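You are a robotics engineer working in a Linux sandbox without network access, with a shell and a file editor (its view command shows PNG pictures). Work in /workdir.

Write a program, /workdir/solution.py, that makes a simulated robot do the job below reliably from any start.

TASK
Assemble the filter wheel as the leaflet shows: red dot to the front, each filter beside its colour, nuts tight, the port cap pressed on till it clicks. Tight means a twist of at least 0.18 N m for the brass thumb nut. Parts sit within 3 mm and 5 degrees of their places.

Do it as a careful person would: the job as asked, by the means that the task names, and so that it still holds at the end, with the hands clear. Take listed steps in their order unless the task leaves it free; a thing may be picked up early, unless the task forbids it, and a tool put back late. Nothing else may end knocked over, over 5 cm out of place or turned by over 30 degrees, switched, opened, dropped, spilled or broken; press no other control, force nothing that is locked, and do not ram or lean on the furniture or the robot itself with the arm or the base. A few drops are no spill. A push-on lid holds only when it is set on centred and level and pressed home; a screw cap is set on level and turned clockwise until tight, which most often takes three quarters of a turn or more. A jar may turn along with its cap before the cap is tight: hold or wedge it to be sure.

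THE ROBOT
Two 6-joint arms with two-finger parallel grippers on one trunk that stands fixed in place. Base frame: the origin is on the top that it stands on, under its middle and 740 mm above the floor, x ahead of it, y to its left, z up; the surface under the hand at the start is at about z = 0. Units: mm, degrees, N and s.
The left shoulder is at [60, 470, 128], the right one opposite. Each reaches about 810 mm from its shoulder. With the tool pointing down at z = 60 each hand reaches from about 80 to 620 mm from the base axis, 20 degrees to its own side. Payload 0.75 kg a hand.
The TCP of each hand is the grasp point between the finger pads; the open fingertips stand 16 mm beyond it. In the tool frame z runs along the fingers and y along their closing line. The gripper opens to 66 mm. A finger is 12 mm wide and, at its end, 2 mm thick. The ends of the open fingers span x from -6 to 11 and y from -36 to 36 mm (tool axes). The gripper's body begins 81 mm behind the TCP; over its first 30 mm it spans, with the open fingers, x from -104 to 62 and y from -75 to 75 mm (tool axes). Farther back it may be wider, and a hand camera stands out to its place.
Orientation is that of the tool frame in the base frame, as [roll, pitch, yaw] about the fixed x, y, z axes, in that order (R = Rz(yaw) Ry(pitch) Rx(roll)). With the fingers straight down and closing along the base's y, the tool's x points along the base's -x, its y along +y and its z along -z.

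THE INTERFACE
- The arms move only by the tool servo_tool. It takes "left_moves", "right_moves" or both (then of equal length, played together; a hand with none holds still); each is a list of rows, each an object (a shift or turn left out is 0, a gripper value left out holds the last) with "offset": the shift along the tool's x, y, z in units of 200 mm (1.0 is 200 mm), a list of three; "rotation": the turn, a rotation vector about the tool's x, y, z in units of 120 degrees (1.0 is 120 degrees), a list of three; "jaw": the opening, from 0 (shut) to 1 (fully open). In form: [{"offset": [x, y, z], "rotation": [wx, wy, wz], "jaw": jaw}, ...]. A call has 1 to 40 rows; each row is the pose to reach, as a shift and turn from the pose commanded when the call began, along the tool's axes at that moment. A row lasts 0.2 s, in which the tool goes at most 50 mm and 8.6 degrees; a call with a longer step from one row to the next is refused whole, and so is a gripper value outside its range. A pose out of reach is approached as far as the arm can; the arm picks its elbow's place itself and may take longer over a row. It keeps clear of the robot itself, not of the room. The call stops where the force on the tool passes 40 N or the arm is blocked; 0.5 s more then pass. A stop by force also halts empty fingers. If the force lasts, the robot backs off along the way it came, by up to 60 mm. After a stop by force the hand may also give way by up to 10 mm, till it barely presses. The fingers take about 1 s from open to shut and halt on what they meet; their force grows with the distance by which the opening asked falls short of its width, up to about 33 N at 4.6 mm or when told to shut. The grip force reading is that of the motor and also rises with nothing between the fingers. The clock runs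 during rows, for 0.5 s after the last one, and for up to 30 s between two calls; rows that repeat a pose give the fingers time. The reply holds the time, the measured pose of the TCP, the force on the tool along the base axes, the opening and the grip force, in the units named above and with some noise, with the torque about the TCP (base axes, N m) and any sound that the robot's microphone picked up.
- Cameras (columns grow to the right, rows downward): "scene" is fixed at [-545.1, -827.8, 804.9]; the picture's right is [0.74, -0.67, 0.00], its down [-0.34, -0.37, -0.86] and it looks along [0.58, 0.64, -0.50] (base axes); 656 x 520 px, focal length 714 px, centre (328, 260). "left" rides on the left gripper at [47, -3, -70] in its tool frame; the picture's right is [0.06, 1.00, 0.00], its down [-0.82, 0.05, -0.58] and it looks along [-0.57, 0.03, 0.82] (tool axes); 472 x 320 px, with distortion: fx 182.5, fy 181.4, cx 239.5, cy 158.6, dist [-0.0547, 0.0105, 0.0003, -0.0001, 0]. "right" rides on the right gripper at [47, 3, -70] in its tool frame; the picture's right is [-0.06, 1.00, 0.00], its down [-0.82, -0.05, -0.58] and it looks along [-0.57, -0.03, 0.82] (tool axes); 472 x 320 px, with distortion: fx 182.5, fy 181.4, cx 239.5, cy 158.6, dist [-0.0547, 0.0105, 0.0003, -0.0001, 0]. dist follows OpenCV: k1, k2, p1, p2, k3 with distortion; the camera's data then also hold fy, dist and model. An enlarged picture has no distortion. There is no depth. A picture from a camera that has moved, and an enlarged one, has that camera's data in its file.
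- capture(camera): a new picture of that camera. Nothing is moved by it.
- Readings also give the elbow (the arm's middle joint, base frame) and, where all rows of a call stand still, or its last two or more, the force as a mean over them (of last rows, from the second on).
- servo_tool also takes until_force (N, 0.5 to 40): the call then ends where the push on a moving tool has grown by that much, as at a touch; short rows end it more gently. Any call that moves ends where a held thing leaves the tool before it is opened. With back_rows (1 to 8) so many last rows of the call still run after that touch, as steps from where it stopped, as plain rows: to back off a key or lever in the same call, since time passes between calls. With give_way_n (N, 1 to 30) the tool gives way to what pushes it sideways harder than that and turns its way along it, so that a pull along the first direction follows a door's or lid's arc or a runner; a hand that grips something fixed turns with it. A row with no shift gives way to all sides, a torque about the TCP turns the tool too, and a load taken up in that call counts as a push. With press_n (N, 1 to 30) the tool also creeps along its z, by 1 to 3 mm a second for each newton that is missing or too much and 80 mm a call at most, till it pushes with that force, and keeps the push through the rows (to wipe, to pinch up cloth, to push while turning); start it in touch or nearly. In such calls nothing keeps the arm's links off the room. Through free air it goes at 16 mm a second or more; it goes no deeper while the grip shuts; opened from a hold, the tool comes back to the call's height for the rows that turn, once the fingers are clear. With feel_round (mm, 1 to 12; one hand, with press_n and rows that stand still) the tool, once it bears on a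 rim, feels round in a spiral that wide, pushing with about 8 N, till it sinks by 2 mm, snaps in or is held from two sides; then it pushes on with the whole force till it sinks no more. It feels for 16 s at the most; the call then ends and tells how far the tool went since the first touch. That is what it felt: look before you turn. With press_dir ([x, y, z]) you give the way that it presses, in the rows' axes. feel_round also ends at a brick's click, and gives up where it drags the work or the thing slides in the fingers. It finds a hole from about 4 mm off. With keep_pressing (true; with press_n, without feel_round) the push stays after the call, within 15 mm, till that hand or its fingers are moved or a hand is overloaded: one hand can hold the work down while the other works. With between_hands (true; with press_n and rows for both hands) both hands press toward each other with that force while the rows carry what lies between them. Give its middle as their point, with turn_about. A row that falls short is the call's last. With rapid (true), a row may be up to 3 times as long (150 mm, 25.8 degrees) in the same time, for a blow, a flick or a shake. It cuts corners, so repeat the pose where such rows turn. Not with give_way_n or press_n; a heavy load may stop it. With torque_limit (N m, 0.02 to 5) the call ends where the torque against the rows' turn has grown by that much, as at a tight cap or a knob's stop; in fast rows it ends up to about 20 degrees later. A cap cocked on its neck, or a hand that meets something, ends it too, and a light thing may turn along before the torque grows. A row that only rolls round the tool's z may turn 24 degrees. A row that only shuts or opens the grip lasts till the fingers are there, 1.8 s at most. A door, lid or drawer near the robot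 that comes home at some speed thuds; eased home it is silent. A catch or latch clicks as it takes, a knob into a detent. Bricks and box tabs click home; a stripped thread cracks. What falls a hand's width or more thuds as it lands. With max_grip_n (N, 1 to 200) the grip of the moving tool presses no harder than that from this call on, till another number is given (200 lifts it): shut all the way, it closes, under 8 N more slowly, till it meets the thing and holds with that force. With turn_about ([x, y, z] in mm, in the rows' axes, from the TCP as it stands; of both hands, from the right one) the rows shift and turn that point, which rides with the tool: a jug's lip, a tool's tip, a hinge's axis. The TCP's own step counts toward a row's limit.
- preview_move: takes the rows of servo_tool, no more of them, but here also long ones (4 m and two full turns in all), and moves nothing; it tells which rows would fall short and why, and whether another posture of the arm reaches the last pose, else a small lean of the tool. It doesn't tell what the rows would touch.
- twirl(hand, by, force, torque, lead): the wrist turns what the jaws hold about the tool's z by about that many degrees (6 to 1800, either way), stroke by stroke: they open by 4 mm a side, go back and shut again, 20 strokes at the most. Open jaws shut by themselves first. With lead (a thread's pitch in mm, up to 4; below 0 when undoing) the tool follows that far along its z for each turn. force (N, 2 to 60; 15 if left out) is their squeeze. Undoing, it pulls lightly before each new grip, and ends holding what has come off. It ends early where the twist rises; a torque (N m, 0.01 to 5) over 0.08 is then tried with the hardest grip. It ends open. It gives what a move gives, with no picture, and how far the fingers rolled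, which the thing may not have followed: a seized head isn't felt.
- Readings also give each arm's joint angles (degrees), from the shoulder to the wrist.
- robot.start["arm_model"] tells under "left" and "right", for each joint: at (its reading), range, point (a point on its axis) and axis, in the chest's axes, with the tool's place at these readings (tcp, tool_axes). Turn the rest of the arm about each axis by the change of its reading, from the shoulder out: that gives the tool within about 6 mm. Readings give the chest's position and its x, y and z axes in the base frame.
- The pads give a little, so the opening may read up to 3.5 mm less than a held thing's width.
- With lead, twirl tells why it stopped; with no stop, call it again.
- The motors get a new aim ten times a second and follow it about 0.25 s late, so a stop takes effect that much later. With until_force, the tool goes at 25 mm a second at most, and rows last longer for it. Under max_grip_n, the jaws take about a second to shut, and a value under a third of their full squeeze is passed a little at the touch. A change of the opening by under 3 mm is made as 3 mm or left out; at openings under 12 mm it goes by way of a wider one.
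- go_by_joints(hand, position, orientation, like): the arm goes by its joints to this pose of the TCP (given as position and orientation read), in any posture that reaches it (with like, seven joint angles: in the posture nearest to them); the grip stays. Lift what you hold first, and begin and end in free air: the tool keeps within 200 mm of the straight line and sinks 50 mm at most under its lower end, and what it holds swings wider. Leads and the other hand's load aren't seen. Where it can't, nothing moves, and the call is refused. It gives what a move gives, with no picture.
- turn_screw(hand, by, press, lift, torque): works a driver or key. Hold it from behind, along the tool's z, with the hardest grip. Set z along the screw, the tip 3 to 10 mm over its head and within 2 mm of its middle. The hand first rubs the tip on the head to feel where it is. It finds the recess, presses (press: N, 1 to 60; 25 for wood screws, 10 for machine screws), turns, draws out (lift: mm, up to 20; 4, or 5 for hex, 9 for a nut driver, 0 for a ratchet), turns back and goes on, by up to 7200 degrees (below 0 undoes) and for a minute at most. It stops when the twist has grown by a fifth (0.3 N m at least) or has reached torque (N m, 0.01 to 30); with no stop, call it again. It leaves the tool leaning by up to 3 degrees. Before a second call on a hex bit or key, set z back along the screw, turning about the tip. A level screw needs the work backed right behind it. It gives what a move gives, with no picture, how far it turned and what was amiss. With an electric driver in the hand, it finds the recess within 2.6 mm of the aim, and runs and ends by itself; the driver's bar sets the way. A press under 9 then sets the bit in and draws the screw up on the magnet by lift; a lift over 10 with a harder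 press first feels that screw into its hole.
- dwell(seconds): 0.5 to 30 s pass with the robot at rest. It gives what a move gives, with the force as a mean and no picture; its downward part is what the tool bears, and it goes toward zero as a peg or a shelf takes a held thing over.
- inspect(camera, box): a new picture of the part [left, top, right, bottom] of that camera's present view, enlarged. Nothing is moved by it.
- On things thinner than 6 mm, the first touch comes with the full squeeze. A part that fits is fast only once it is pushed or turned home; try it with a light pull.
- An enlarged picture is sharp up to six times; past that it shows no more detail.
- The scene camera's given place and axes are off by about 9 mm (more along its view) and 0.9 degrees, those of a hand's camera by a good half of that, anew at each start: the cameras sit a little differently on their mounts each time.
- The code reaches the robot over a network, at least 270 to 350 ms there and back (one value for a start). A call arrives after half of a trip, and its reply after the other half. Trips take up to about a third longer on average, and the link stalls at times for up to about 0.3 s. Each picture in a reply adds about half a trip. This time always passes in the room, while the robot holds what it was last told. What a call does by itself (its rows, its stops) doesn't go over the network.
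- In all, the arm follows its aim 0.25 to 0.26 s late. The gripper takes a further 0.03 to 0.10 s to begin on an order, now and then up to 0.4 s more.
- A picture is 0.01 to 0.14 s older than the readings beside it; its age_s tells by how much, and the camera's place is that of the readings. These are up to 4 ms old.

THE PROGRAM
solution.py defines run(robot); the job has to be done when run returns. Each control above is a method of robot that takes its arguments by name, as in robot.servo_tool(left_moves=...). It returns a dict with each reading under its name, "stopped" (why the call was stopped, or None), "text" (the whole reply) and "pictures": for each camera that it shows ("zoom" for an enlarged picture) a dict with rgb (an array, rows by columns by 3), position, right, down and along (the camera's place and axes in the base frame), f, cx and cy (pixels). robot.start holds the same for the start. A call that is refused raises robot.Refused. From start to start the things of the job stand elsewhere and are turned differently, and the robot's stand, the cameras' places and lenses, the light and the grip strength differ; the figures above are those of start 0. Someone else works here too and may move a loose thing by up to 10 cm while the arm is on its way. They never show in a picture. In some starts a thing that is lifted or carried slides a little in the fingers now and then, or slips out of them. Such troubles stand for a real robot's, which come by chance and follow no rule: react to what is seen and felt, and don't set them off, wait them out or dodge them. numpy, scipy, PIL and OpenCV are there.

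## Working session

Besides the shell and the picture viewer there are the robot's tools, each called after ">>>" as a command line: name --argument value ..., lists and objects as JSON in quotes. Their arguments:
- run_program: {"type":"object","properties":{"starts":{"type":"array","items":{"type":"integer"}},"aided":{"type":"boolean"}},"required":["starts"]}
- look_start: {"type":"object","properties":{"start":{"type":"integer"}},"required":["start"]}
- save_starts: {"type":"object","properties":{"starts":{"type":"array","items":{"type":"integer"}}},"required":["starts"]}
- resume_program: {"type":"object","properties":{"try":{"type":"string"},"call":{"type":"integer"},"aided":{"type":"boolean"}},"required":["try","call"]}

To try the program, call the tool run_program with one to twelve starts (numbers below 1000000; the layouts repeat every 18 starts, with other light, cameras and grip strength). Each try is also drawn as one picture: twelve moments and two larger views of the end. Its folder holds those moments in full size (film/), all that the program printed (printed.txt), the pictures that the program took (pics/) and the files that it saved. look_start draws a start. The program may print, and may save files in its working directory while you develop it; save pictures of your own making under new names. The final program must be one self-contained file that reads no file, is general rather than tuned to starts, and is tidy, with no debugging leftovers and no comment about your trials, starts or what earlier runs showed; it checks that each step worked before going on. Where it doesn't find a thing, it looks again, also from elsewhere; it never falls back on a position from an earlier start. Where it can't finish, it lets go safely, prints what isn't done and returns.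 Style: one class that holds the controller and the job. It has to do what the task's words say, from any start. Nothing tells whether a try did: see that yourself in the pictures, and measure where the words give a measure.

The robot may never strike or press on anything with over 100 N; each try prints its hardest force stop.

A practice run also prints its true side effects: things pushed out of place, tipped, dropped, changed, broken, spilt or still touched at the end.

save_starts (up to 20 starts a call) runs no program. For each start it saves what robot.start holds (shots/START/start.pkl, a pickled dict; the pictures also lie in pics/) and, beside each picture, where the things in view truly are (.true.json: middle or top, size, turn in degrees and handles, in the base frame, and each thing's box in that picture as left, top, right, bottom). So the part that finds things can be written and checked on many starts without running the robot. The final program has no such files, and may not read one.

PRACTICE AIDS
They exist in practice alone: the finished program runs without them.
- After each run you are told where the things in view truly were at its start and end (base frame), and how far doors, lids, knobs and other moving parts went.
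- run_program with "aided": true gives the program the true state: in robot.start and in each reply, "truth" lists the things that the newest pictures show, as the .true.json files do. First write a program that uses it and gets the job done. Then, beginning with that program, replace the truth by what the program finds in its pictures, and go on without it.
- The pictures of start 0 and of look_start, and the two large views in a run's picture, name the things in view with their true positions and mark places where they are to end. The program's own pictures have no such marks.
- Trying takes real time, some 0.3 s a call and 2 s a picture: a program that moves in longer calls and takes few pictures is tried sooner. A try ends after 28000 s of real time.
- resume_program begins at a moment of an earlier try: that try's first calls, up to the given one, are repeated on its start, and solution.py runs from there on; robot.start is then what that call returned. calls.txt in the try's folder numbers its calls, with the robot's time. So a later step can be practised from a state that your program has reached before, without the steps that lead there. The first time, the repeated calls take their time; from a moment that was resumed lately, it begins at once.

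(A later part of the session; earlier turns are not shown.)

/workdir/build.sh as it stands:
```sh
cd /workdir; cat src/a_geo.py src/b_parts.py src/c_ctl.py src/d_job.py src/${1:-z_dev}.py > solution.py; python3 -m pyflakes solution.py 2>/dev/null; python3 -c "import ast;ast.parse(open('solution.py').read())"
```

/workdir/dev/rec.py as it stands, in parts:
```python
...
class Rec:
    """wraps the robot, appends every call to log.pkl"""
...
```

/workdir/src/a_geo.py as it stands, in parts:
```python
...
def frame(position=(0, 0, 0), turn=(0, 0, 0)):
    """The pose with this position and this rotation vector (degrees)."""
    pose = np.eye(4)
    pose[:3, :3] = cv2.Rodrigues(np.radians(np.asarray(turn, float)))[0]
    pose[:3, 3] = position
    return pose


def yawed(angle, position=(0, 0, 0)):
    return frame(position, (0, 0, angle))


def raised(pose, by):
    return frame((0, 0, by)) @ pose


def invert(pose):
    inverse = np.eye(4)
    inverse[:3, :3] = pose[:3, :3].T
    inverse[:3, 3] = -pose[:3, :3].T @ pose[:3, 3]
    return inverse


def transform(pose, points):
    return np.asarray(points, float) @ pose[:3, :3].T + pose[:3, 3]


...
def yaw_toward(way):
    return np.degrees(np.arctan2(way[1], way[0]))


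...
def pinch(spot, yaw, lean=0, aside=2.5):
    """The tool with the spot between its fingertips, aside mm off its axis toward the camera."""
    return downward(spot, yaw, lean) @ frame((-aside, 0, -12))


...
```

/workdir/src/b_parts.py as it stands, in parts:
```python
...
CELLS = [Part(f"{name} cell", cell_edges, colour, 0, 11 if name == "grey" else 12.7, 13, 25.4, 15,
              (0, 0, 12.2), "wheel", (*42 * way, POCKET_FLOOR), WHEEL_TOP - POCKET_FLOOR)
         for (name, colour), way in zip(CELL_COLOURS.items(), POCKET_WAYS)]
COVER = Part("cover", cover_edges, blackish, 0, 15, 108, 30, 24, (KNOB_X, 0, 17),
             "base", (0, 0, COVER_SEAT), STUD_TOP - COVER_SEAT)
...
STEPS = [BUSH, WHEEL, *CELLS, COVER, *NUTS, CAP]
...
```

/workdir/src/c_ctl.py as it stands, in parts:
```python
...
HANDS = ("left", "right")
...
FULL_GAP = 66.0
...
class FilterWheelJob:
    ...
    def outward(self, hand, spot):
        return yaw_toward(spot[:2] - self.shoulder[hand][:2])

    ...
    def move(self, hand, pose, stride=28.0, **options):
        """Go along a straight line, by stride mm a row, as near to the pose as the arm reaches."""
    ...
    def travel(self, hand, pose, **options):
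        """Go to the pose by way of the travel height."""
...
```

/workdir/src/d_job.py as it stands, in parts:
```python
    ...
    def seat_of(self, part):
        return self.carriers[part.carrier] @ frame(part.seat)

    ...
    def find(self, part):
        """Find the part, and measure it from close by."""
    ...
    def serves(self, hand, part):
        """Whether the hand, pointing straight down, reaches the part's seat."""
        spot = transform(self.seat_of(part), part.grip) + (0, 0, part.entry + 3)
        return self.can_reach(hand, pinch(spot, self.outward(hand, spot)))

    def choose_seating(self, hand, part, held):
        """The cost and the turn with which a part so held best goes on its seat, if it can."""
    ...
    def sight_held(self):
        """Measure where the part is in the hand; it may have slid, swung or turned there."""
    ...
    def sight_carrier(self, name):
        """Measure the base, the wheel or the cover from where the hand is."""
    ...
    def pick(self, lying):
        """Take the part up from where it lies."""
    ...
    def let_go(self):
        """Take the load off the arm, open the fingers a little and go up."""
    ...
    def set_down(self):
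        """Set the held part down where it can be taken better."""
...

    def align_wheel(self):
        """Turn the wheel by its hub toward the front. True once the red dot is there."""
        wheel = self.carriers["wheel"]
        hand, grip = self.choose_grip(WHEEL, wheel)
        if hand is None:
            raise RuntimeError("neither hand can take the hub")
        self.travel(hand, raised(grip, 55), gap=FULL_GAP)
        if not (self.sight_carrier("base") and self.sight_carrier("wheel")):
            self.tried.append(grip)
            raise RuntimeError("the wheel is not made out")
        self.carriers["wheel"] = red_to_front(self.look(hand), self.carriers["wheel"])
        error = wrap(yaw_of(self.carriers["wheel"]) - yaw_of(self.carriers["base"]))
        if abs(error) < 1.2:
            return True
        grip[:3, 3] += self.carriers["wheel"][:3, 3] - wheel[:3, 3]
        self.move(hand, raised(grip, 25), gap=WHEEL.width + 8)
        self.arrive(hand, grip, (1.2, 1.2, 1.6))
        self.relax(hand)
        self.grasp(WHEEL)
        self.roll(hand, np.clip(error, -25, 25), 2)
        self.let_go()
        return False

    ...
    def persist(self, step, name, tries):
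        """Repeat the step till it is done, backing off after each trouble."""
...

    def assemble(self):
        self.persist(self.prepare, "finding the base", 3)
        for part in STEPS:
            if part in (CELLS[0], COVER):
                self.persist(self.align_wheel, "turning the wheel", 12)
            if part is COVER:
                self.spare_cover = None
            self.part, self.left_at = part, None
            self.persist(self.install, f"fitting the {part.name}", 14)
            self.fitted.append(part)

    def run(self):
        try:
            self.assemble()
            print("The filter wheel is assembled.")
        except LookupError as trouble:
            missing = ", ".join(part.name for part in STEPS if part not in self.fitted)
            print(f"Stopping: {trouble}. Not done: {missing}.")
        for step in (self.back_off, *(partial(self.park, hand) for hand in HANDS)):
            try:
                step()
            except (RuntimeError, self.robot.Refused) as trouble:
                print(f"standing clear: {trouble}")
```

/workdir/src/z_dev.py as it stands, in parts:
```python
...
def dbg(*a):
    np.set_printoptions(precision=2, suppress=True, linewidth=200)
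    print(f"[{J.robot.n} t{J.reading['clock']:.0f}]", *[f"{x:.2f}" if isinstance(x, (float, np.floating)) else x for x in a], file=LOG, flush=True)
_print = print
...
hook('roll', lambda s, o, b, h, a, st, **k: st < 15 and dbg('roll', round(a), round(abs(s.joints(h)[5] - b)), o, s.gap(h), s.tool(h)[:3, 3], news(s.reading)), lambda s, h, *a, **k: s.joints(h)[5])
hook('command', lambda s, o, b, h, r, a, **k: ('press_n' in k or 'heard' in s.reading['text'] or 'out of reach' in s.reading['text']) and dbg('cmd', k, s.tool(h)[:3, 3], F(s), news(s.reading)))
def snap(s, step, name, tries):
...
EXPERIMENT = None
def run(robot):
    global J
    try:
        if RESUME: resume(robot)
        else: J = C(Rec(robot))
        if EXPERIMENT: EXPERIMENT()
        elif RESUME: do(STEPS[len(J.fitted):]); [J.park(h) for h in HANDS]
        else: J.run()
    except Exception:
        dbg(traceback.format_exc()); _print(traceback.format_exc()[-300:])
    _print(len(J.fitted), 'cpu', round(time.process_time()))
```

```bash
cd /workdir && cp final_v5.py solution.py; for d in runs/042_*; do echo == $d; awk '/^TURN/{p=1} p' $d/mon.txt | grep -v ' cell \[' | sed "s/'command', //; s/'servo', //; s/, 'run'.*\] \[\([0-9]*\.[0-9], -*[0-9]*\.[0-9], [0-9]*\.[0-9]\)\]/] \1/; s/\.0//g" | grep -v '^TURN\|bush' | cut -c1-130 | head -60; done
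```

```text
== runs/042_start348
452 746.5 cover ['roll', 'align_wheel'] 307.2, -33, 67.1 [0.5, 1.4, -0.2] 
   end right [  1.1   0.3 -18.3   0.1   0.2   0. ] -14 34.1
469 766.7 cover ['set_gap', 'grasp', 'align_wheel'] 307.8, -32.8, 66.1 [-0.1, 0.3, 1.1] 
470 768 cover ['roll', 'align_wheel'] 0.6, 1.6, 3 
472 770.3 cover ['set_gap', 'let_go', 'align_wheel'] 1.7, 3.9, 0.3 
   end right [ -0.3  -0.1 -18.6   0.3   0.4   0. ] -19 34.1
487 788.6 cover ['roll', 'align_wheel'] 307.1, -33.3, 68.4 [-3, -4.1, 0.1] 
   end right [  0.8  -0.4 -19.    0.1   0.5   0. ] -13 34.1
505 810.5 cover ['roll', 'align_wheel'] 3, 5, 4.1 
   end right [  1.7  -0.2 -17.4   0.2   0.2   0. ] -18 34.1
522 830.7 cover ['roll', 'align_wheel'] 308.3, -31.9, 68.2 [-0.4, -0.3, 0] 
523 831.8 cover ['relax', 'let_go', 'align_wheel'] 308.3, -31.9, 68.2 [-1.9, -1.8, -0.1] 
   end right [ -0.5   0.  -18.1  -0.    0.2  -0. ] -14 34.1
539 851.2 cover ['roll', 'align_wheel'] 308.1, -32.6, 68.2 [-2, -4.1, -0.8] 
541 853.6 cover ['set_gap', 'let_go', 'align_wheel'] 308.1, -32.7, 68.2 [-0.4, -0.2, -1.1] 
   end right [  0.8  -0.8 -19.7   0.2   0.4   0. ] -18 34.1
556 871.5 cover ['roll', 'align_wheel'] 1.1, -0.4, 0.8 
   end right [  0.4  -0.4 -18.5   0.1  -0.   -0. ] -12 34.1
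573 891.8 cover ['roll', 'align_wheel'] 309.1, -31.9, 67.9 [-0.8, -1.3, 0.5] 
   end right [ -1.7  -0.6 -17.    0.2   0.2   0. ] -19 34.1
594 917.3 cover ['roll', 'align_wheel'] 308.4, -32.1, 66.3 [0.4, 1.7, -0.1] 
   end right [ -0.4  -0.2 -17.7  -0.   -0.    0. ] -13 34.1
611 937.4 cover ['roll', 'align_wheel'] 3.6, 5.3, 5.4 
612 938.5 cover ['relax', 'let_go', 'align_wheel'] 308.7, -31.8, 67.7 [-1.3, -2.2, 4.3] 
   end right [ -1.3  -0.5 -18.    0.1   0.    0. ] -18 34.1
629 958.7 cover ['roll', 'align_wheel'] 307.4, -33.1, 67.4 [-2.2, -2.3, -0.4] 
   end right [  0.8  -0.2 -18.4   0.1   0.5   0. ] -14 34.1
647 980.4 cover ['roll', 'align_wheel'] 307.9, -32.9, 67.1 [0.2, 0.5, -0.4] 
649 982.7 cover ['set_gap', 'let_go', 'align_wheel'] 1.9, 2.4, 0.6 
   end right [  0.8  -0.6 -18.9   0.1   0.2   0. ] -18 34.1
664 1000.5 cover ['set_gap', 'grasp', 'align_wheel'] 1.6, 2.1, 1.2 
665 1001.7 cover ['roll', 'align_wheel'] 307.8, -32.5, 67.3 [-0.2, -0.7, 0.8] 
666 1002.8 cover ['relax', 'let_go', 'align_wheel'] 307.8, -32.5, 67.3 [-0.9, -1.9, 0.8] 
   end right [  0.8  -0.1 -18.1   0.    0.3   0. ] -13 34.1
691 1034.5 cover ['roll', 'align_wheel'] 2.4, 5.4, 0.8 
   end right [ -0.8   0.1 -20.    0.   -0.5  -0. ] -19 34.1
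714 1063 cover ['roll', 'align_wheel'] 2.7, 5.6, 2.6 
715 1064 cover ['relax', 'let_go', 'align_wheel'] 1, 0.7, 2.1 
   end right [  2.1  -0.6 -19.8   0.1   0.    0. ] -13 34.1
731 1082.8 cover ['roll', 'align_wheel'] 0.4, 0.8, 1.8 
   end right [ -0.3  -0.3 -17.2   0.1   0.6   0. ] -18 34.1
== runs/042_start349
401 644.9 cover ['roll', 'align_wheel'] 0.9, 2.5, 1.2 
    wheel [305, -25, 47, -92, 0]->[305, -25, 47, -89, 0]
402 645.9 cover ['relax', 'let_go', 'align_wheel'] 0.9, 0.4, 1.7 
403 647.1 cover ['set_gap', 'let_go', 'align_wheel'] 305.1, -17.9, 61.5 [-2.8, -4.4, -0.4] 
   end right [  2.2   1.  -15.8  -0.1   0.8  -0. ] -13 34
417 663.9 cover ['set_gap', 'grasp', 'align_wheel'] 0.2, 1.3, 0.5 
418 665.2 cover ['roll', 'align_wheel'] 305.1, -19, 61 [-0.1, 1.4, 0.1] 
420 667.4 cover ['set_gap', 'let_go', 'align_wheel'] 305.4, -18.9, 61 [1.5, 4, -0.2] 
   end right [  1.   -0.3 -18.9   0.2   0.8   0. ] -19 34
441 693.1 cover ['set_gap', 'grasp', 'align_wheel'] 2.6, 5.5, 1 
442 694.4 cover ['roll', 'align_wheel'] 1.9, 3.7, 4.3 
   end right [  1.2   0.3 -17.    0.    0.3   0. ] -14 34
459 714.4 cover ['roll', 'align_wheel'] 3.4, 5.7, 3.1 
460 715.5 cover ['relax', 'let_go', 'align_wheel'] 3.7, 7.8, 3.8 
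    wheel [305, -25, 47, -89, 0]->[305, -25, 47, -92, 0]
   end right [  1.3  -0.5 -18.4   0.3   0.2   0. ] -20 34
476 734.5 cover ['set_gap', 'grasp', 'align_wheel'] 305.9, -17.7, 60.7 [-0.3, -0.6, -0.1] 
477 735.7 cover ['roll', 'align_wheel'] 305.7, -17.3, 60.7 [-0.1, 0.5, 0.1] 
    wheel [305, -25, 47, -92, 0]->[305, -25, 47, -87, 0]
478 736.8 cover ['relax', 'let_go', 'align_wheel'] 305.7, -17.3, 60.7 [-0.4, 0.3, 1.5] 
479 738 cover ['set_gap', 'let_go', 'align_wheel'] 304.9, -17.2, 60.6 [-1.5, -1.5, -1.4] 
   end right [  1.8   0.6 -17.8  -0.2   0.5  -0. ] -15 34
494 755.9 cover ['roll', 'align_wheel'] 306.5, -17.2, 62.5 [-1.4, -2.1, 2.5] 
    wheel [305, -25, 47, -87, 0]->[305, -25, 47, -90, 0]
495 757 cover ['relax', 'let_go', 'align_wheel'] 306.5, -17.3, 62.6 [-1.2, -0.9, -0.3] 
496 758.3 cover ['set_gap', 'let_go', 'align_wheel'] 307.1, -17.6, 62.4 [-0.2, 0.6, 0.4] 
   end right [ -0.3  -1.  -18.4   0.5   0.3   0. ] -20 33.8
512 776.9 cover ['relax', 'let_go', 'align_wheel'] 305.8, -17.8, 61.6 [-1.7, -4.2, 0.5] 
    wheel [305, -25, 47, -90, 0]->[305, -25, 48, -89, 0]
513 778.1 cover ['set_gap', 'let_go', 'align_wheel'] 306.4, -17.8, 62.1 [-0.6, -2.4, -0.7] 
    wheel [305, -25, 48, -89, 0]->[305, -25, 47, -89, 0]
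   end right [  0.6  -0.7 -20.5   0.3   0.7   0. ] -15 34
527 794.5 cover ['set_gap', 'grasp', 'align_wheel'] 306, -17.8, 62.4 [-0.4, -0.4, 1.4] 
528 795.8 cover ['roll', 'align_wheel'] 306, -17.8, 62.4 [-1.9, -2.7, 0.5] 
529 796.8 cover ['relax', 'let_go', 'align_wheel'] 305.8, -18.2, 62.8 [-4.5, -7.3, -0.4] 
   end right [ -0.6   0.3 -18.5   0.    0.4   0. ] -19 34
545 815.8 cover ['set_gap', 'grasp', 'align_wheel'] 306.4, -17.1, 61 [-0.6, -1, 0.7] 
    wheel [305, -25, 47, -89, 0]->[305, -25, 47, -92, 0]
546 817 cover ['roll', 'align_wheel'] 306.2, -17, 61 [-1.3, -1.2, -0.3] 
    wheel [305, -25, 47, -92, 0]->[305, -25, 47, -89, 0]
547 818 cover ['relax', 'let_go', 'align_wheel'] 306.2, -17, 61 [-2, -4.7, -0.4] 
   end right [ -0.1  -0.8 -17.5   0.3   0.4   0. ] -13 34
566 840.7 cover ['set_gap', 'grasp', 'align_wheel'] 2, 5.9, 1.4 
567 841.9 cover ['roll', 'align_wheel'] 2.1, 3.5, 0.3 
    wheel [305, -25, 47, -89, 0]->[305, -25, 47, -92, 0]
569 844.2 cover ['set_gap', 'let_go', 'align_wheel'] 2.8, 4.3, 0.4 
   end right [ -2.5  -0.1 -18.7  -0.1  -0.5   0. ] -19 34
584 862.4 cover ['roll', 'align_wheel'] 305.6, -17.7, 62 [-2.1, -2.1, 2.2] 
    wheel [305, -25, 47, -92, 0]->[305, -25, 47, -89, 0]
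585 863.5 cover ['relax', 'let_go', 'align_wheel'] 305.5, -17.7, 62 [-1.4, -2.4, 2.7] 
586 864.7 cover ['set_gap', 'let_go', 'align_wheel'] 1.9, 1.8, 0.4 
   end right [  1.   -0.7 -17.6   0.    0.5   0. ] -14 34
604 886.7 cover ['roll', 'align_wheel'] 1.2, 4.3, 1 
    wheel [305, -25, 47, -89, 0]->[305, -25, 47, -92, 0]
   end right [  0.5  -0.7 -17.9   0.    0.    0. ] -19 34
620 905.4 cover ['set_gap', 'grasp', 'align_wheel'] 0.7, 3.4, 2.3 
621 906.8 cover ['roll', 'align_wheel'] 0.5, -0.8, 0.1 
    wheel [305, -25, 47, -92, 0]->[305, -25, 47, -87, 0]
622 907.8 cover ['relax', 'let_go', 'align_wheel'] 305.1, -18, 62.9 [-0.4, -1, -0.4] 
623 909 cover ['set_gap', 'let_go', 'align_wheel'] 1.4, 2.3, 1 
== runs/042_start354
   end right [  0.4   0.9 -55.4  -0.1  -0.3   0. ] -13 65.8
446 758.6 cover ['roll', 'align_wheel'] 306.1, -72, 63.4 [-0.1, 0.9, 2.9] 
   end right [ -0.4  -0.3 -18.8  -0.1  -0.    0. ] -15 33.1
462 778.3 cover ['set_gap', 'grasp', 'align_wheel'] 2, 4, 1.1 
463 779.5 cover ['roll', 'align_wheel'] 305.2, -71.9, 65.3 [-0.2, 1.9, -0.6] 
464 780.7 cover ['relax', 'let_go', 'align_wheel'] 305.2, -71.9, 65.3 [-0.9, -2, 0] 
   end right [  0.1  -0.1 -20.1   0.2  -0.1  -0. ] -10 33.1
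484 806.7 cover ['roll', 'align_wheel'] 0.7, 0.8, 1 
485 807.7 cover ['relax', 'let_go', 'align_wheel'] 3, 4.7, 1.3 
486 809 cover ['set_gap', 'let_go', 'align_wheel'] 2.4, 5.4, 0.9 
   end right [ -1.4  -0.1 -18.7   0.1   0.2   0. ] -15 33.1
501 827.5 cover ['roll', 'align_wheel'] 2.1, 3.4, 1 
   end right [ -0.9   0.5 -20.9  -0.2   0.5  -0. ] -10 33.1
518 848.8 cover ['roll', 'align_wheel'] 0.9, 0.2, 0.2 
   end right [ -0.9   0.1 -19.8  -0.    0.2  -0. ] -16 33.1
539 875.1 cover ['roll', 'align_wheel'] 305.3, -72.1, 63.6 [-0.8, -0.1, 0.3] 
   end right [  1.4  -0.4 -17.9   0.2   0.5   0. ] -10 33.1
555 894.7 cover ['set_gap', 'grasp', 'align_wheel'] 1.6, 1.8, 0.5 
    wheel [305, -75, 47, -91, 0]->[305, -75, 47, -87, 0]
556 896 cover ['roll', 'align_wheel'] 0.4, 0.9, 0.4 
    wheel [305, -75, 47, -87, 0]->[305, -75, 47, -90, 0]
   end right [ -2.5   0.5 -20.   -0.1   0.5  -0. ] -16 33.1
   end right [  0.1  -0.1 -18.3   0.    0.1   0. ] -11 33.1
591 938.6 cover ['roll', 'align_wheel'] 306.4, -71.3, 64.9 [-0.6, -1, 0.1] 
592 939.7 cover ['relax', 'let_go', 'align_wheel'] 0.5, 1.2, 1.6 
593 941.5 cover ['set_gap', 'let_go', 'align_wheel'] 306.6, -70.7, 64.9 [1.2, 1.2, -0.3] 
   end right [ -1.1  -0.2 -18.4   0.1   0.1   0. ] -16 33.1
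608 960 cover ['roll', 'align_wheel'] 1, 0.2, 1.5 
   end right [  0.5  -0.4 -18.7   0.    0.5   0. ] -11 33.1
624 979.5 cover ['set_gap', 'grasp', 'align_wheel'] 2.7, 4.8, 2.3 
625 980.8 cover ['roll', 'align_wheel'] 306.2, -71.6, 64 [-0.7, -0.5, 0.3] 
   end right [ -1.7   0.1 -19.    0.1  -0.   -0. ] -16 33.1
652 1015.5 cover ['roll', 'align_wheel'] 305.3, -71.6, 64.7 [-0.7, -0.5, 0.8] 
   end right [ -0.1   0.  -19.9   0.1  -0.1  -0. ] -9 33.1
672 1040.5 cover ['roll', 'align_wheel'] 0.6, -0.1, 0 
   end right [  0.4  -0.4 -19.1   0.1   0.2   0. ] -16 33.1
690 1062.6 cover ['roll', 'align_wheel'] 304.7, -72.9, 62.4 [-1, -1.4, 0.1] 
692 1064.9 cover ['set_gap', 'let_go', 'align_wheel'] 304.7, -72.9, 62.4 [0.9, 1.1, -1] 
   end right [  0.9  -0.4 -18.1   0.1   1.    0. ] -10 33.1
707 1083.2 cover ['roll', 'align_wheel'] 304.8, -72.8, 64.7 [1.6, 1.7, -0.2] 
   end right [ -0.    0.1 -19.5   0.2   0.5   0. ] -16 33.1
== runs/042_start366
471 779.7 cover ['roll', 'align_wheel'] 307.2, -33.2, 67.3 [-0.1, 0.9, 0.8] 
    wheel [305, -25, 47, -95, 0]->[305, -25, 47, -88, 0]
472 780.9 cover ['relax', 'let_go', 'align_wheel'] 1.7, 2.1, 2.6 
473 782.2 cover ['set_gap', 'let_go', 'align_wheel'] 3.1, 4, 0.3 
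   end right [  1.   -0.2 -18.1  -0.    0.2  -0. ] -9 33.2
488 800.5 cover ['roll', 'align_wheel'] 5.1, 6.2, 5.2 
    wheel [305, -25, 47, -88, 0]->[305, -25, 47, -91, 0]
   end right [ -0.2  -0.  -17.9   0.1   0.3   0. ] -19 33.2
505 821.2 cover ['roll', 'align_wheel'] 308.1, -32.5, 66.9 [-2.4, -3, 0.1] 
   end right [ -0.6  -0.1 -18.5  -0.1   0.3  -0. ] -13 33.2
521 840.4 cover ['set_gap', 'grasp', 'align_wheel'] 308, -32.7, 67.5 [-1.7, -0.9, -0.1] 
    wheel [305, -25, 47, -91, 0]->[305, -25, 47, -88, 0]
522 841.7 cover ['roll', 'align_wheel'] 0.7, 1.7, 0 
523 842.7 cover ['relax', 'let_go', 'align_wheel'] 1.3, 2.9, 3 
524 844 cover ['set_gap', 'let_go', 'align_wheel'] 2.4, 4, 0.7 
   end right [  0.3   0.1 -16.7   0.1   0.5   0. ] -18 33.2
539 862.6 cover ['roll', 'align_wheel'] 3.3, 7.7, 4.7 
540 863.8 cover ['relax', 'let_go', 'align_wheel'] 1, 0.9, 3.8 
   end right [  1.3  -0.6 -16.6  -0.2   0.2  -0. ] -14 33.2
556 883.9 cover ['roll', 'align_wheel'] 307.8, -32.6, 67.3 [-1.7, -4, -0.2] 
    wheel [305, -25, 47, -88, 0]->[305, -25, 47, -91, 0]
   end right [ -0.6   0.  -15.3   0.1   0.3   0. ] -19 33.2
573 904.5 cover ['roll', 'align_wheel'] 308.1, -32.8, 66.6 [-3.1, -3.5, 0] 
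   end right [ -0.   -0.3 -19.4   0.2   0.3   0. ] -13 33.2
590 925.2 cover ['roll', 'align_wheel'] 0.8, 1.1, 1.1 
   end right [ -0.4   0.2 -18.5   0.2   0.6   0. ] -18 33.2
608 947.3 cover ['roll', 'align_wheel'] 0.2, 1.2, 1.7 
609 948.4 cover ['relax', 'let_go', 'align_wheel'] 3.1, 3.8, 4.1 
    wheel [305, -25, 47, -91, 0]->[305, -25, 47, -88, 0]
610 949.8 cover ['set_gap', 'let_go', 'align_wheel'] 2.8, 5.1, 0.4 
   end right [  0.6  -0.5 -14.8  -0.1   0.   -0. ] -13 33.2
625 968.2 cover ['roll', 'align_wheel'] 2.6, 4.6, 2.4 
    wheel [305, -25, 47, -88, 0]->[305, -25, 47, -92, 0]
626 969.3 cover ['relax', 'let_go', 'align_wheel'] 2.5, 5.1, 1.2 
   end right [  0.8  -0.3 -16.2   0.1   0.6   0. ] -19 33.2
642 988.8 cover ['roll', 'align_wheel'] 307.7, -33, 67.7 [-2.5, -3.2, 0.1] 
    wheel [305, -25, 47, -92, 0]->[305, -25, 47, -89, 0]
643 989.8 cover ['relax', 'let_go', 'align_wheel'] 0.9, 1.3, 0.1 
644 991.1 cover ['set_gap', 'let_go', 'align_wheel'] 0.6, 0.7, 0.2 
   end right [ -0.1  -1.2 -19.4  -0.1   0.4  -0. ] -12 33.2
659 1009.3 cover ['roll', 'align_wheel'] 1.6, 1.4, 0.7 
   end right [ -2.7   0.  -19.9   0.3   0.2   0. ] -19 33.2
676 1030 cover ['roll', 'align_wheel'] 308.4, -32.1, 67.7 [-2, -2.1, -0.3] 
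   end right [ -1.1  -0.7 -20.3   0.3   0.    0. ] -13 33.2
693 1050.7 cover ['roll', 'align_wheel'] 307.8, -32.3, 68.1 [-3.5, -5.1, 0.1] 
694 1051.8 cover ['relax', 'let_go', 'align_wheel'] 307.8, -32.3, 68.1 [-1, -1.3, 0.1] 
   end right [ -2.1   0.9 -19.7  -0.    0.2  -0. ] -18 33.2
714 1076.9 cover ['roll', 'align_wheel'] 308.2, -32.6, 67.8 [-2.8, -4, 0.1] 
715 1078 cover ['relax', 'let_go', 'align_wheel'] 308.1, -32.6, 68.3 [-4.5, -6.7, -0.5] 
    wheel [305, -25, 47, -89, 0]->[305, -25, 48, -88, 0]
716 1079.8 cover ['set_gap', 'let_go', 'align_wheel'] 308.3, -32.3, 68.7 [-2.9, -5.7, -2.4] 
    wheel [305, -25, 48, -88, 0]->[305, -25, 47, -89, 0]
   end right [ -1.2  -0.2 -21.9  -0.1   0.2  -0. ] -13 33.2
735 1103.5 cover ['roll', 'align_wheel'] 307.5, -33.4, 65.8 [1.4, 1.9, -0.1] 
    wheel [305, -25, 47, -89, 0]->[305, -25, 47, -92, 0]
737 1105.9 cover ['set_gap', 'let_go', 'align_wheel'] 307.2, -33.6, 65.3 [1.2, 4.1, -0.1] 
   end right [  2.3  -0.6 -18.    0.3   0.5   0. ] -19 33.2
```

```bash
cd /workdir && cp -r src src_v5 && python3 - <<'E'
p='src/d_job.py'
s=open(p).read()
old=s[s.index("    def assemble(self):"):s.index("    def run(self):")]
new='''    def add(self, part):
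        """Fit the part. One that is fitted already is looked at, and fitted anew if need be."""
        self.part, self.left_at = part, None
        if part in self.fitted:
            self.persist(self.revisit, f"checking the {part.name}", 3)
            self.fitted.remove(part)
        self.persist(self.install, f"fitting the {part.name}", 14)
        self.fitted.append(part)

    def assemble(self):
        """Do the steps in order. The cells are gone over twice, as one may jolt another out."""
        self.persist(self.prepare, "finding the base", 3)
        closing = STEPS.index(COVER)
        for part in STEPS[:closing] + CELLS + STEPS[closing:]:
            if part in (CELLS[0], COVER):
                self.persist(self.align_wheel, "turning the wheel", 12)
            if part is COVER:
                self.spare_cover = None
            self.add(part)

'''
s=s.replace(old,new)
s=s.replace('''    def align_wheel(self):''','''    def revisit(self):
        """Bring a hand back over the seat of the part in work."""
        part = self.part
        hand = max(HANDS, key=lambda hand: (self.serves(hand, part), hand == self.hand))
        spot = transform(self.seat_of(part), part.grip)
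        self.travel(hand, raised(pinch(spot, self.outward(hand, spot)), 62), gap=FULL_GAP)
        self.left_at = spot[:2]
        return True

    def align_wheel(self):''')
open(p,'w').write(s)
d=open('src/z_dev.py').read()
d=d[:d.index('def run(robot):')]
d+='''def cells(): return [(t['name'][:3], t['centre'], t['tilt']) for t in J.robot.capture(camera=J.hand).get('truth', []) if 'filter cell' in t['name'] and (t['tilt'] or t['centre'][2] != 46)]
def run(robot):
    global J
    J = C(Rec(robot)); rng = np.random.default_rng(int(robot.start['left_position'][0] * 10))
    bad = [CELLS[k] for k in rng.choice(8, 3, replace=False)]; _add = J.add
    def spoil():
        part = J.part; J.pick(J.find(part)); turn = J.choose_seating(J.hand, part, J.held)[1]
        if turn is None: J.set_down(); return False
        J.travel(J.hand, raised(J.seat_of(part) @ yawed(turn) @ invert(J.held), 40)); J.sight_held(); J.sight_carrier('wheel')
        way = yaw_toward(J.seat_of(part)[:3, 3] - J.carriers['base'][:3, 3]) + rng.choice([0, 180]) + rng.uniform(-25, 25)
        goal = frame(transform(yawed(way), (rng.uniform(3.5, 8), 0, 0))) @ J.seat_of(part) @ yawed(turn) @ invert(J.held)
        J.move(J.hand, raised(goal, 16), 10); J.move(J.hand, raised(goal, 5), 4, free=False); J.let_go(); return True
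    def add(part):
        if part is CELLS[0] and part in J.fitted: _print('before', cells())
        if part is COVER: _print('after', cells()); raise LookupError('enough')
        if part in bad and part not in J.fitted:
            J.part, J.left_at = part, None; J.persist(spoil, 'spoiling ' + part.name, 6); J.fitted.append(part)
        else: _add(part)
    J.add = add
    try: J.run()
    except Exception: dbg(traceback.format_exc()); _print(traceback.format_exc()[-300:])
'''
open('src/z_spoil.py','w').write(d)
E
sh build.sh z_spoil; sed -n 75,140p src/b_parts.py; grep -n "def fit_upright" -A14 src/a_geo.py
```

```text
    groups = [[frame(turn=(0, tilt, 0)) @ frame((0, 0, -part.height / 2)) for tilt in tilts]
              for tilts in groups]
    return [[raised(pose, -lowest(part, pose)) for pose in poses] for poses in groups]


def perches(part):
    """The poses, from its seat, in which the part may hang on the tips of the shaft or studs."""
    poses = []
    for tilt, way in product((10, 20), POCKET_WAYS) if part in (BUSH, WHEEL) else ():
        poses.append(frame((0, 0, part.entry - 4), (*tilt * way, 0)))
    for lifts in list(product((0, part.entry), repeat=3))[1:] if part is COVER else ():
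        along, across, height = np.linalg.solve(np.c_[POSTS, np.ones(3)], lifts)
        tilt = np.degrees([across, -along])
        poses += [frame((0, 0, height), (*tilt, turn)) for turn in (0, 2, -2)]
    return poses


def recognise(view, part, anchor, screens):
    """The pose of the part near the anchor that best explains the view, or None."""
    keyed, (flat, tipped) = part in KEYED, stances(part)
    level = (3, 3, 6 if anchor[2, 3] else 1, 0.5, 0.5, 3 if keyed else 0.1)
    loose = (3, 3, 8, 8, 8, 3) if keyed else (3, 3, 3, 2, 10, 3)
    best_merit, best_match, best = 0, 0, None
    for poses, spread, turn, odds in ((flat, level, 180 * keyed, 2), (tipped, loose, 180, 1)):
        for stance in poses if best_match < 0.75 else ():
            shape = screened(posed(part.edges, stance), placed(invert(anchor), screens))
            pose, match = measure(view, shape, anchor, 10, turn, spread)
            least = 0.73 if spread is loose and lies_flat(pose @ stance) else 0.6
            in_sight = shape(transform(invert(pose), view["pose"][:3, 3]))
            merit = odds * (match - least) * len(in_sight)
            if merit > best_merit and pose[2, 3] > anchor[2, 3] - 7:
                best_merit, best_match, best = merit, match, pose @ stance
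    return red_to_front(view, best) if part is WHEEL and best is not None else best


def red_to_front(view, wheel):
    """Of the wheel's eight like turns, the one that has its dots where they belong."""
    dots = transform(wheel, [(*21.46 * way, 0) for way in POCKET_WAYS])
    *tones, weight = [at(layer, dots) for layer in top_view(view, wheel[2, 3] + WHEEL_TOP)]
    likes = np.array([cell.colour(*tones) for cell in CELLS[:7]]) * (weight > 0)
    votes = [np.trace(np.roll(likes, -turn, axis=1)) + 0.5 * (turn == 0) for turn in range(8)]
    return wheel @ yawed(45 * np.argmax(votes))
431:def fit_upright(view, shape, pose, turn_spread):
432-    """Fit a part that is near, and upright unless a tilt explains the view clearly better."""
433-    fits = []
434-    for tilt, handicap in ((0.2, 0), (3.5, 0.08)):
435-        found, match, _ = fit(view, shape, pose, (2, 2, 2.5, tilt, tilt, turn_spread), (8, 5, 3, 3))
436-        fits.append((match - handicap, found))
437-    return max(fits, key=itemgetter(0))
438-
439-
440-def measure(view, shape, pose, doubt, turn_doubt, spread):
441-    """Fit a shape that stands within doubt mm and turn_doubt degrees of the pose."""
442-    pixel = max(np.linalg.norm(view["pose"][:3, 3] - pose[:3, 3]) / view["f"], 0.2)
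443-    for shift, turn, blur in ((max(doubt / 6, 3 * pixel), 4.0, 2.5), (pixel, 0.5, 1.2)):
444-        shifts = grid(span(doubt, shift), span(doubt, shift), [0])
445-        pose = sweep(view, shape, pose, shifts, grid([0], [0], span(turn_doubt, turn)), blur)
```

>>> run_program --starts '[348,342,354,359]' --aided true

```text
start 348: the program ran to its end; ended at 0 s after 0 calls; force stops 0; side effects: none; picture: runs/043_start348/film.png
truly, at the start (base frame, mm): thrust bush middle [318.0, -403.0, 5.0], turned 160.0 degrees; pocket wheel middle [290.0, -253.0, 11.0], turned -165.0 degrees; red filter cell middle [446.0, -291.0, 8.0], turned -171.0 degrees; orange filter cell middle [87.0, -238.0, 8.0], turned -10.0 degrees; yellow filter cell middle [400.0, -288.0, 8.0], turned -179.0 degrees; green filter cell middle [271.0, -395.0, 8.0], turned 148.0 degrees; teal filter cell middle [87.0, -161.0, 8.0], turned 173.0 degrees; blue filter cell middle [442.0, -104.0, 8.0], turned 37.0 degrees; purple filter cell middle [432.0, -28.0, 8.0], turned 21.0 degrees; grey filter cell middle [171.0, -137.0, 8.0], turned -96.0 degrees; clear wheel cover middle [167.0, 178.0, 13.0], turned -105.0 degrees; brass thumb nut middle [415.0, 72.0, 7.0], turned 13.0 degrees; brass thumb nut middle [363.0, 154.0, 7.0], turned -117.0 degrees; brass thumb nut middle [349.0, 269.0, 7.0], turned -104.0 degrees; port cap middle [447.0, 173.0, 6.0], turned -63.0 degrees; beam splitter head middle [310.0, 405.0, 21.0], turned -90.0 degrees
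truly, at the end (base frame, mm): thrust bush middle [318.0, -403.0, 5.0], turned 160.0 degrees; pocket wheel middle [290.0, -253.0, 11.0], turned -165.0 degrees; red filter cell middle [446.0, -291.0, 8.0], turned -171.0 degrees; orange filter cell middle [87.0, -238.0, 8.0], turned -10.0 degrees; yellow filter cell middle [400.0, -288.0, 8.0], turned -179.0 degrees; green filter cell middle [271.0, -395.0, 8.0], turned 148.0 degrees; teal filter cell middle [87.0, -161.0, 8.0], turned 173.0 degrees; blue filter cell middle [442.0, -104.0, 8.0], turned 37.0 degrees; purple filter cell middle [432.0, -28.0, 8.0], turned 21.0 degrees; grey filter cell middle [171.0, -137.0, 8.0], turned -96.0 degrees; clear wheel cover middle [167.0, 178.0, 13.0], turned -105.0 degrees; brass thumb nut middle [415.0, 72.0, 7.0], turned 13.0 degrees; brass thumb nut middle [363.0, 154.0, 7.0], turned -117.0 degrees; brass thumb nut middle [349.0, 269.0, 7.0], turned -104.0 degrees; port cap middle [447.0, 173.0, 6.0], turned -63.0 degrees; beam splitter head middle [310.0, 405.0, 21.0], turned -90.0 degrees
before(s, *a, **k) if before else None
        ~~~~~~^^^^^^^^^^^^
  File "solution.py", line 1715, in snap
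    pickle.dump(d, open(f'state_{s.robot.n}.pkl', 'wb')); dbg('==== ' + name)
    ~~~~~~~~~~~^^^^^^^^^^^^^^^^^^^^^^^^^^^^^^^^^^^^^^^^^
AttributeError: Can't get local object 'run.<locals>.add'

start 342: the program ran to its end; ended at 0 s after 0 calls; force stops 0; side effects: none; picture: runs/043_start342/film.png
truly, at the start (base frame, mm): thrust bush middle [86.0, 71.0, 5.0], turned 100.0 degrees; pocket wheel middle [311.0, -109.0, 11.0], turned -8.0 degrees; red filter cell middle [448.0, 153.0, 8.0], turned -43.0 degrees; orange filter cell middle [153.0, 42.0, 8.0], turned -167.0 degrees; yellow filter cell middle [384.0, -358.0, 8.0], turned 164.0 degrees; green filter cell middle [427.0, -34.0, 8.0], turned 69.0 degrees; teal filter cell middle [175.0, -139.0, 8.0], turned 147.0 degrees; blue filter cell middle [454.0, -117.0, 8.0], turned -176.0 degrees; purple filter cell middle [452.0, 19.0, 8.0], turned 36.0 degrees; grey filter cell middle [117.0, -210.0, 8.0], turned 13.0 degrees; clear wheel cover middle [165.0, 233.0, 13.0], turned 154.0 degrees; brass thumb nut middle [400.0, 187.0, 7.0], turned -99.0 degrees; brass thumb nut middle [348.0, 239.0, 7.0], turned -92.0 degrees; brass thumb nut middle [317.0, 374.0, 7.0], turned -89.0 degrees; port cap middle [381.0, 314.0, 6.0], turned -68.0 degrees; beam splitter head middle [310.0, 425.0, 21.0], turned -90.0 degrees
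truly, at the end (base frame, mm): thrust bush middle [86.0, 71.0, 5.0], turned 100.0 degrees; pocket wheel middle [311.0, -109.0, 11.0], turned -8.0 degrees; red filter cell middle [448.0, 153.0, 8.0], turned -43.0 degrees; orange filter cell middle [153.0, 42.0, 8.0], turned -167.0 degrees; yellow filter cell middle [384.0, -358.0, 8.0], turned 164.0 degrees; green filter cell middle [427.0, -34.0, 8.0], turned 69.0 degrees; teal filter cell middle [175.0, -139.0, 8.0], turned 147.0 degrees; blue filter cell middle [454.0, -117.0, 8.0], turned -176.0 degrees; purple filter cell middle [452.0, 19.0, 8.0], turned 36.0 degrees; grey filter cell middle [117.0, -210.0, 8.0], turned 13.0 degrees; clear wheel cover middle [165.0, 233.0, 13.0], turned 154.0 degrees; brass thumb nut middle [400.0, 187.0, 7.0], turned -99.0 degrees; brass thumb nut middle [348.0, 239.0, 7.0], turned -92.0 degrees; brass thumb nut middle [317.0, 374.0, 7.0], turned -89.0 degrees; port cap middle [381.0, 314.0, 6.0], turned -68.0 degrees; beam splitter head middle [310.0, 425.0, 21.0], turned -90.0 degrees
before(s, *a, **k) if before else None
        ~~~~~~^^^^^^^^^^^^
  File "solution.py", line 1715, in snap
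    pickle.dump(d, open(f'state_{s.robot.n}.pkl', 'wb')); dbg('==== ' + name)
    ~~~~~~~~~~~^^^^^^^^^^^^^^^^^^^^^^^^^^^^^^^^^^^^^^^^^
AttributeError: Can't get local object 'run.<locals>.add'

start 354: the program ran to its end; ended at 0 s after 0 calls; force stops 0; side effects: none; picture: runs/043_start354/film.png
truly, at the start (base frame, mm): thrust bush middle [443.0, -183.0, 5.0], turned 15.0 degrees; pocket wheel middle [206.0, -218.0, 11.0], turned -168.0 degrees; red filter cell middle [523.0, -455.0, 8.0], turned 67.0 degrees; orange filter cell middle [563.0, -341.0, 8.0], turned 84.0 degrees; yellow filter cell middle [345.0, -198.0, 8.0], turned 4.0 degrees; green filter cell middle [325.0, -321.0, 8.0], turned 131.0 degrees; teal filter cell middle [249.0, -323.0, 8.0], turned 114.0 degrees; blue filter cell middle [429.0, -51.0, 8.0], turned -38.0 degrees; purple filter cell middle [404.0, -251.0, 8.0], turned -83.0 degrees; grey filter cell middle [137.0, -58.0, 8.0], turned -173.0 degrees; clear wheel cover middle [229.0, 100.0, 13.0], turned -49.0 degrees; brass thumb nut middle [399.0, 81.0, 7.0], turned -30.0 degrees; brass thumb nut middle [412.0, 135.0, 7.0], turned 4.0 degrees; brass thumb nut middle [497.0, 176.0, 7.0], turned -69.0 degrees; port cap middle [465.0, 90.0, 6.0], turned -98.0 degrees; mirror head middle [396.0, 355.0, 23.0], turned -90.0 degrees
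truly, at the end (base frame, mm): thrust bush middle [443.0, -183.0, 5.0], turned 15.0 degrees; pocket wheel middle [206.0, -218.0, 11.0], turned -168.0 degrees; red filter cell middle [523.0, -455.0, 8.0], turned 67.0 degrees; orange filter cell middle [563.0, -341.0, 8.0], turned 84.0 degrees; yellow filter cell middle [345.0, -198.0, 8.0], turned 4.0 degrees; green filter cell middle [325.0, -321.0, 8.0], turned 131.0 degrees; teal filter cell middle [249.0, -323.0, 8.0], turned 114.0 degrees; blue filter cell middle [429.0, -51.0, 8.0], turned -38.0 degrees; purple filter cell middle [404.0, -251.0, 8.0], turned -83.0 degrees; grey filter cell middle [137.0, -58.0, 8.0], turned -173.0 degrees; clear wheel cover middle [229.0, 100.0, 13.0], turned -49.0 degrees; brass thumb nut middle [399.0, 81.0, 7.0], turned -30.0 degrees; brass thumb nut middle [412.0, 135.0, 7.0], turned 4.0 degrees; brass thumb nut middle [497.0, 176.0, 7.0], turned -69.0 degrees; port cap middle [465.0, 90.0, 6.0], turned -98.0 degrees; mirror head middle [396.0, 355.0, 23.0], turned -90.0 degrees
before(s, *a, **k) if before else None
        ~~~~~~^^^^^^^^^^^^
  File "solution.py", line 1715, in snap
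    pickle.dump(d, open(f'state_{s.robot.n}.pkl', 'wb')); dbg('==== ' + name)
    ~~~~~~~~~~~^^^^^^^^^^^^^^^^^^^^^^^^^^^^^^^^^^^^^^^^^
AttributeError: Can't get local object 'run.<locals>.add'

start 359: the program ran to its end; ended at 0 s after 0 calls; force stops 0; side effects: none; picture: runs/043_start359/film.png
truly, at the start (base frame, mm): thrust bush middle [430.0, 81.0, 5.0], turned 72.0 degrees; pocket wheel middle [151.0, -53.0, 11.0], turned -21.0 degrees; red filter cell middle [314.0, -357.0, 8.0], turned 102.0 degrees; orange filter cell middle [366.0, -108.0, 8.0], turned 43.0 degrees; yellow filter cell middle [232.0, -260.0, 8.0], turned -81.0 degrees; green filter cell middle [385.0, -54.0, 8.0], turned -63.0 degrees; teal filter cell middle [382.0, -304.0, 8.0], turned 98.0 degrees; blue filter cell middle [326.0, -171.0, 8.0], turned -162.0 degrees; purple filter cell middle [466.0, -189.0, 8.0], turned 140.0 degrees; grey filter cell middle [465.0, -95.0, 8.0], turned 23.0 degrees; clear wheel cover middle [106.0, 218.0, 13.0], turned 58.0 degrees; brass thumb nut middle [453.0, 127.0, 7.0], turned -99.0 degrees; brass thumb nut middle [347.0, 318.0, 7.0], turned -104.0 degrees; brass thumb nut middle [455.0, 218.0, 7.0], turned -106.0 degrees; port cap middle [371.0, 239.0, 6.0], turned -87.0 degrees; filter wheel leaflet middle [599.0, 75.0, 133.0], turned -90.0 degrees
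truly, at the end (base frame, mm): thrust bush middle [430.0, 81.0, 5.0], turned 72.0 degrees; pocket wheel middle [151.0, -53.0, 11.0], turned -21.0 degrees; red filter cell middle [314.0, -357.0, 8.0], turned 102.0 degrees; orange filter cell middle [366.0, -108.0, 8.0], turned 43.0 degrees; yellow filter cell middle [232.0, -260.0, 8.0], turned -81.0 degrees; green filter cell middle [385.0, -54.0, 8.0], turned -63.0 degrees; teal filter cell middle [382.0, -304.0, 8.0], turned 98.0 degrees; blue filter cell middle [326.0, -171.0, 8.0], turned -162.0 degrees; purple filter cell middle [466.0, -189.0, 8.0], turned 140.0 degrees; grey filter cell middle [465.0, -95.0, 8.0], turned 23.0 degrees; clear wheel cover middle [106.0, 218.0, 13.0], turned 58.0 degrees; brass thumb nut middle [453.0, 127.0, 7.0], turned -99.0 degrees; brass thumb nut middle [347.0, 318.0, 7.0], turned -104.0 degrees; brass thumb nut middle [455.0, 218.0, 7.0], turned -106.0 degrees; port cap middle [371.0, 239.0, 6.0], turned -87.0 degrees; filter wheel leaflet middle [599.0, 75.0, 133.0], turned -90.0 degrees
before(s, *a, **k) if before else None
        ~~~~~~^^^^^^^^^^^^
  File "solution.py", line 1715, in snap
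    pickle.dump(d, open(f'state_{s.robot.n}.pkl', 'wb')); dbg('==== ' + name)
    ~~~~~~~~~~~^^^^^^^^^^^^^^^^^^^^^^^^^^^^^^^^^^^^^^^^^
AttributeError: Can't get local object 'run.<locals>.add'
```

```bash
cd /workdir && sed -i 's/    J.add = add/    C.add = lambda s, p: add(p)/' src/z_spoil.py && sh build.sh z_spoil
```

```text
(no output)
```

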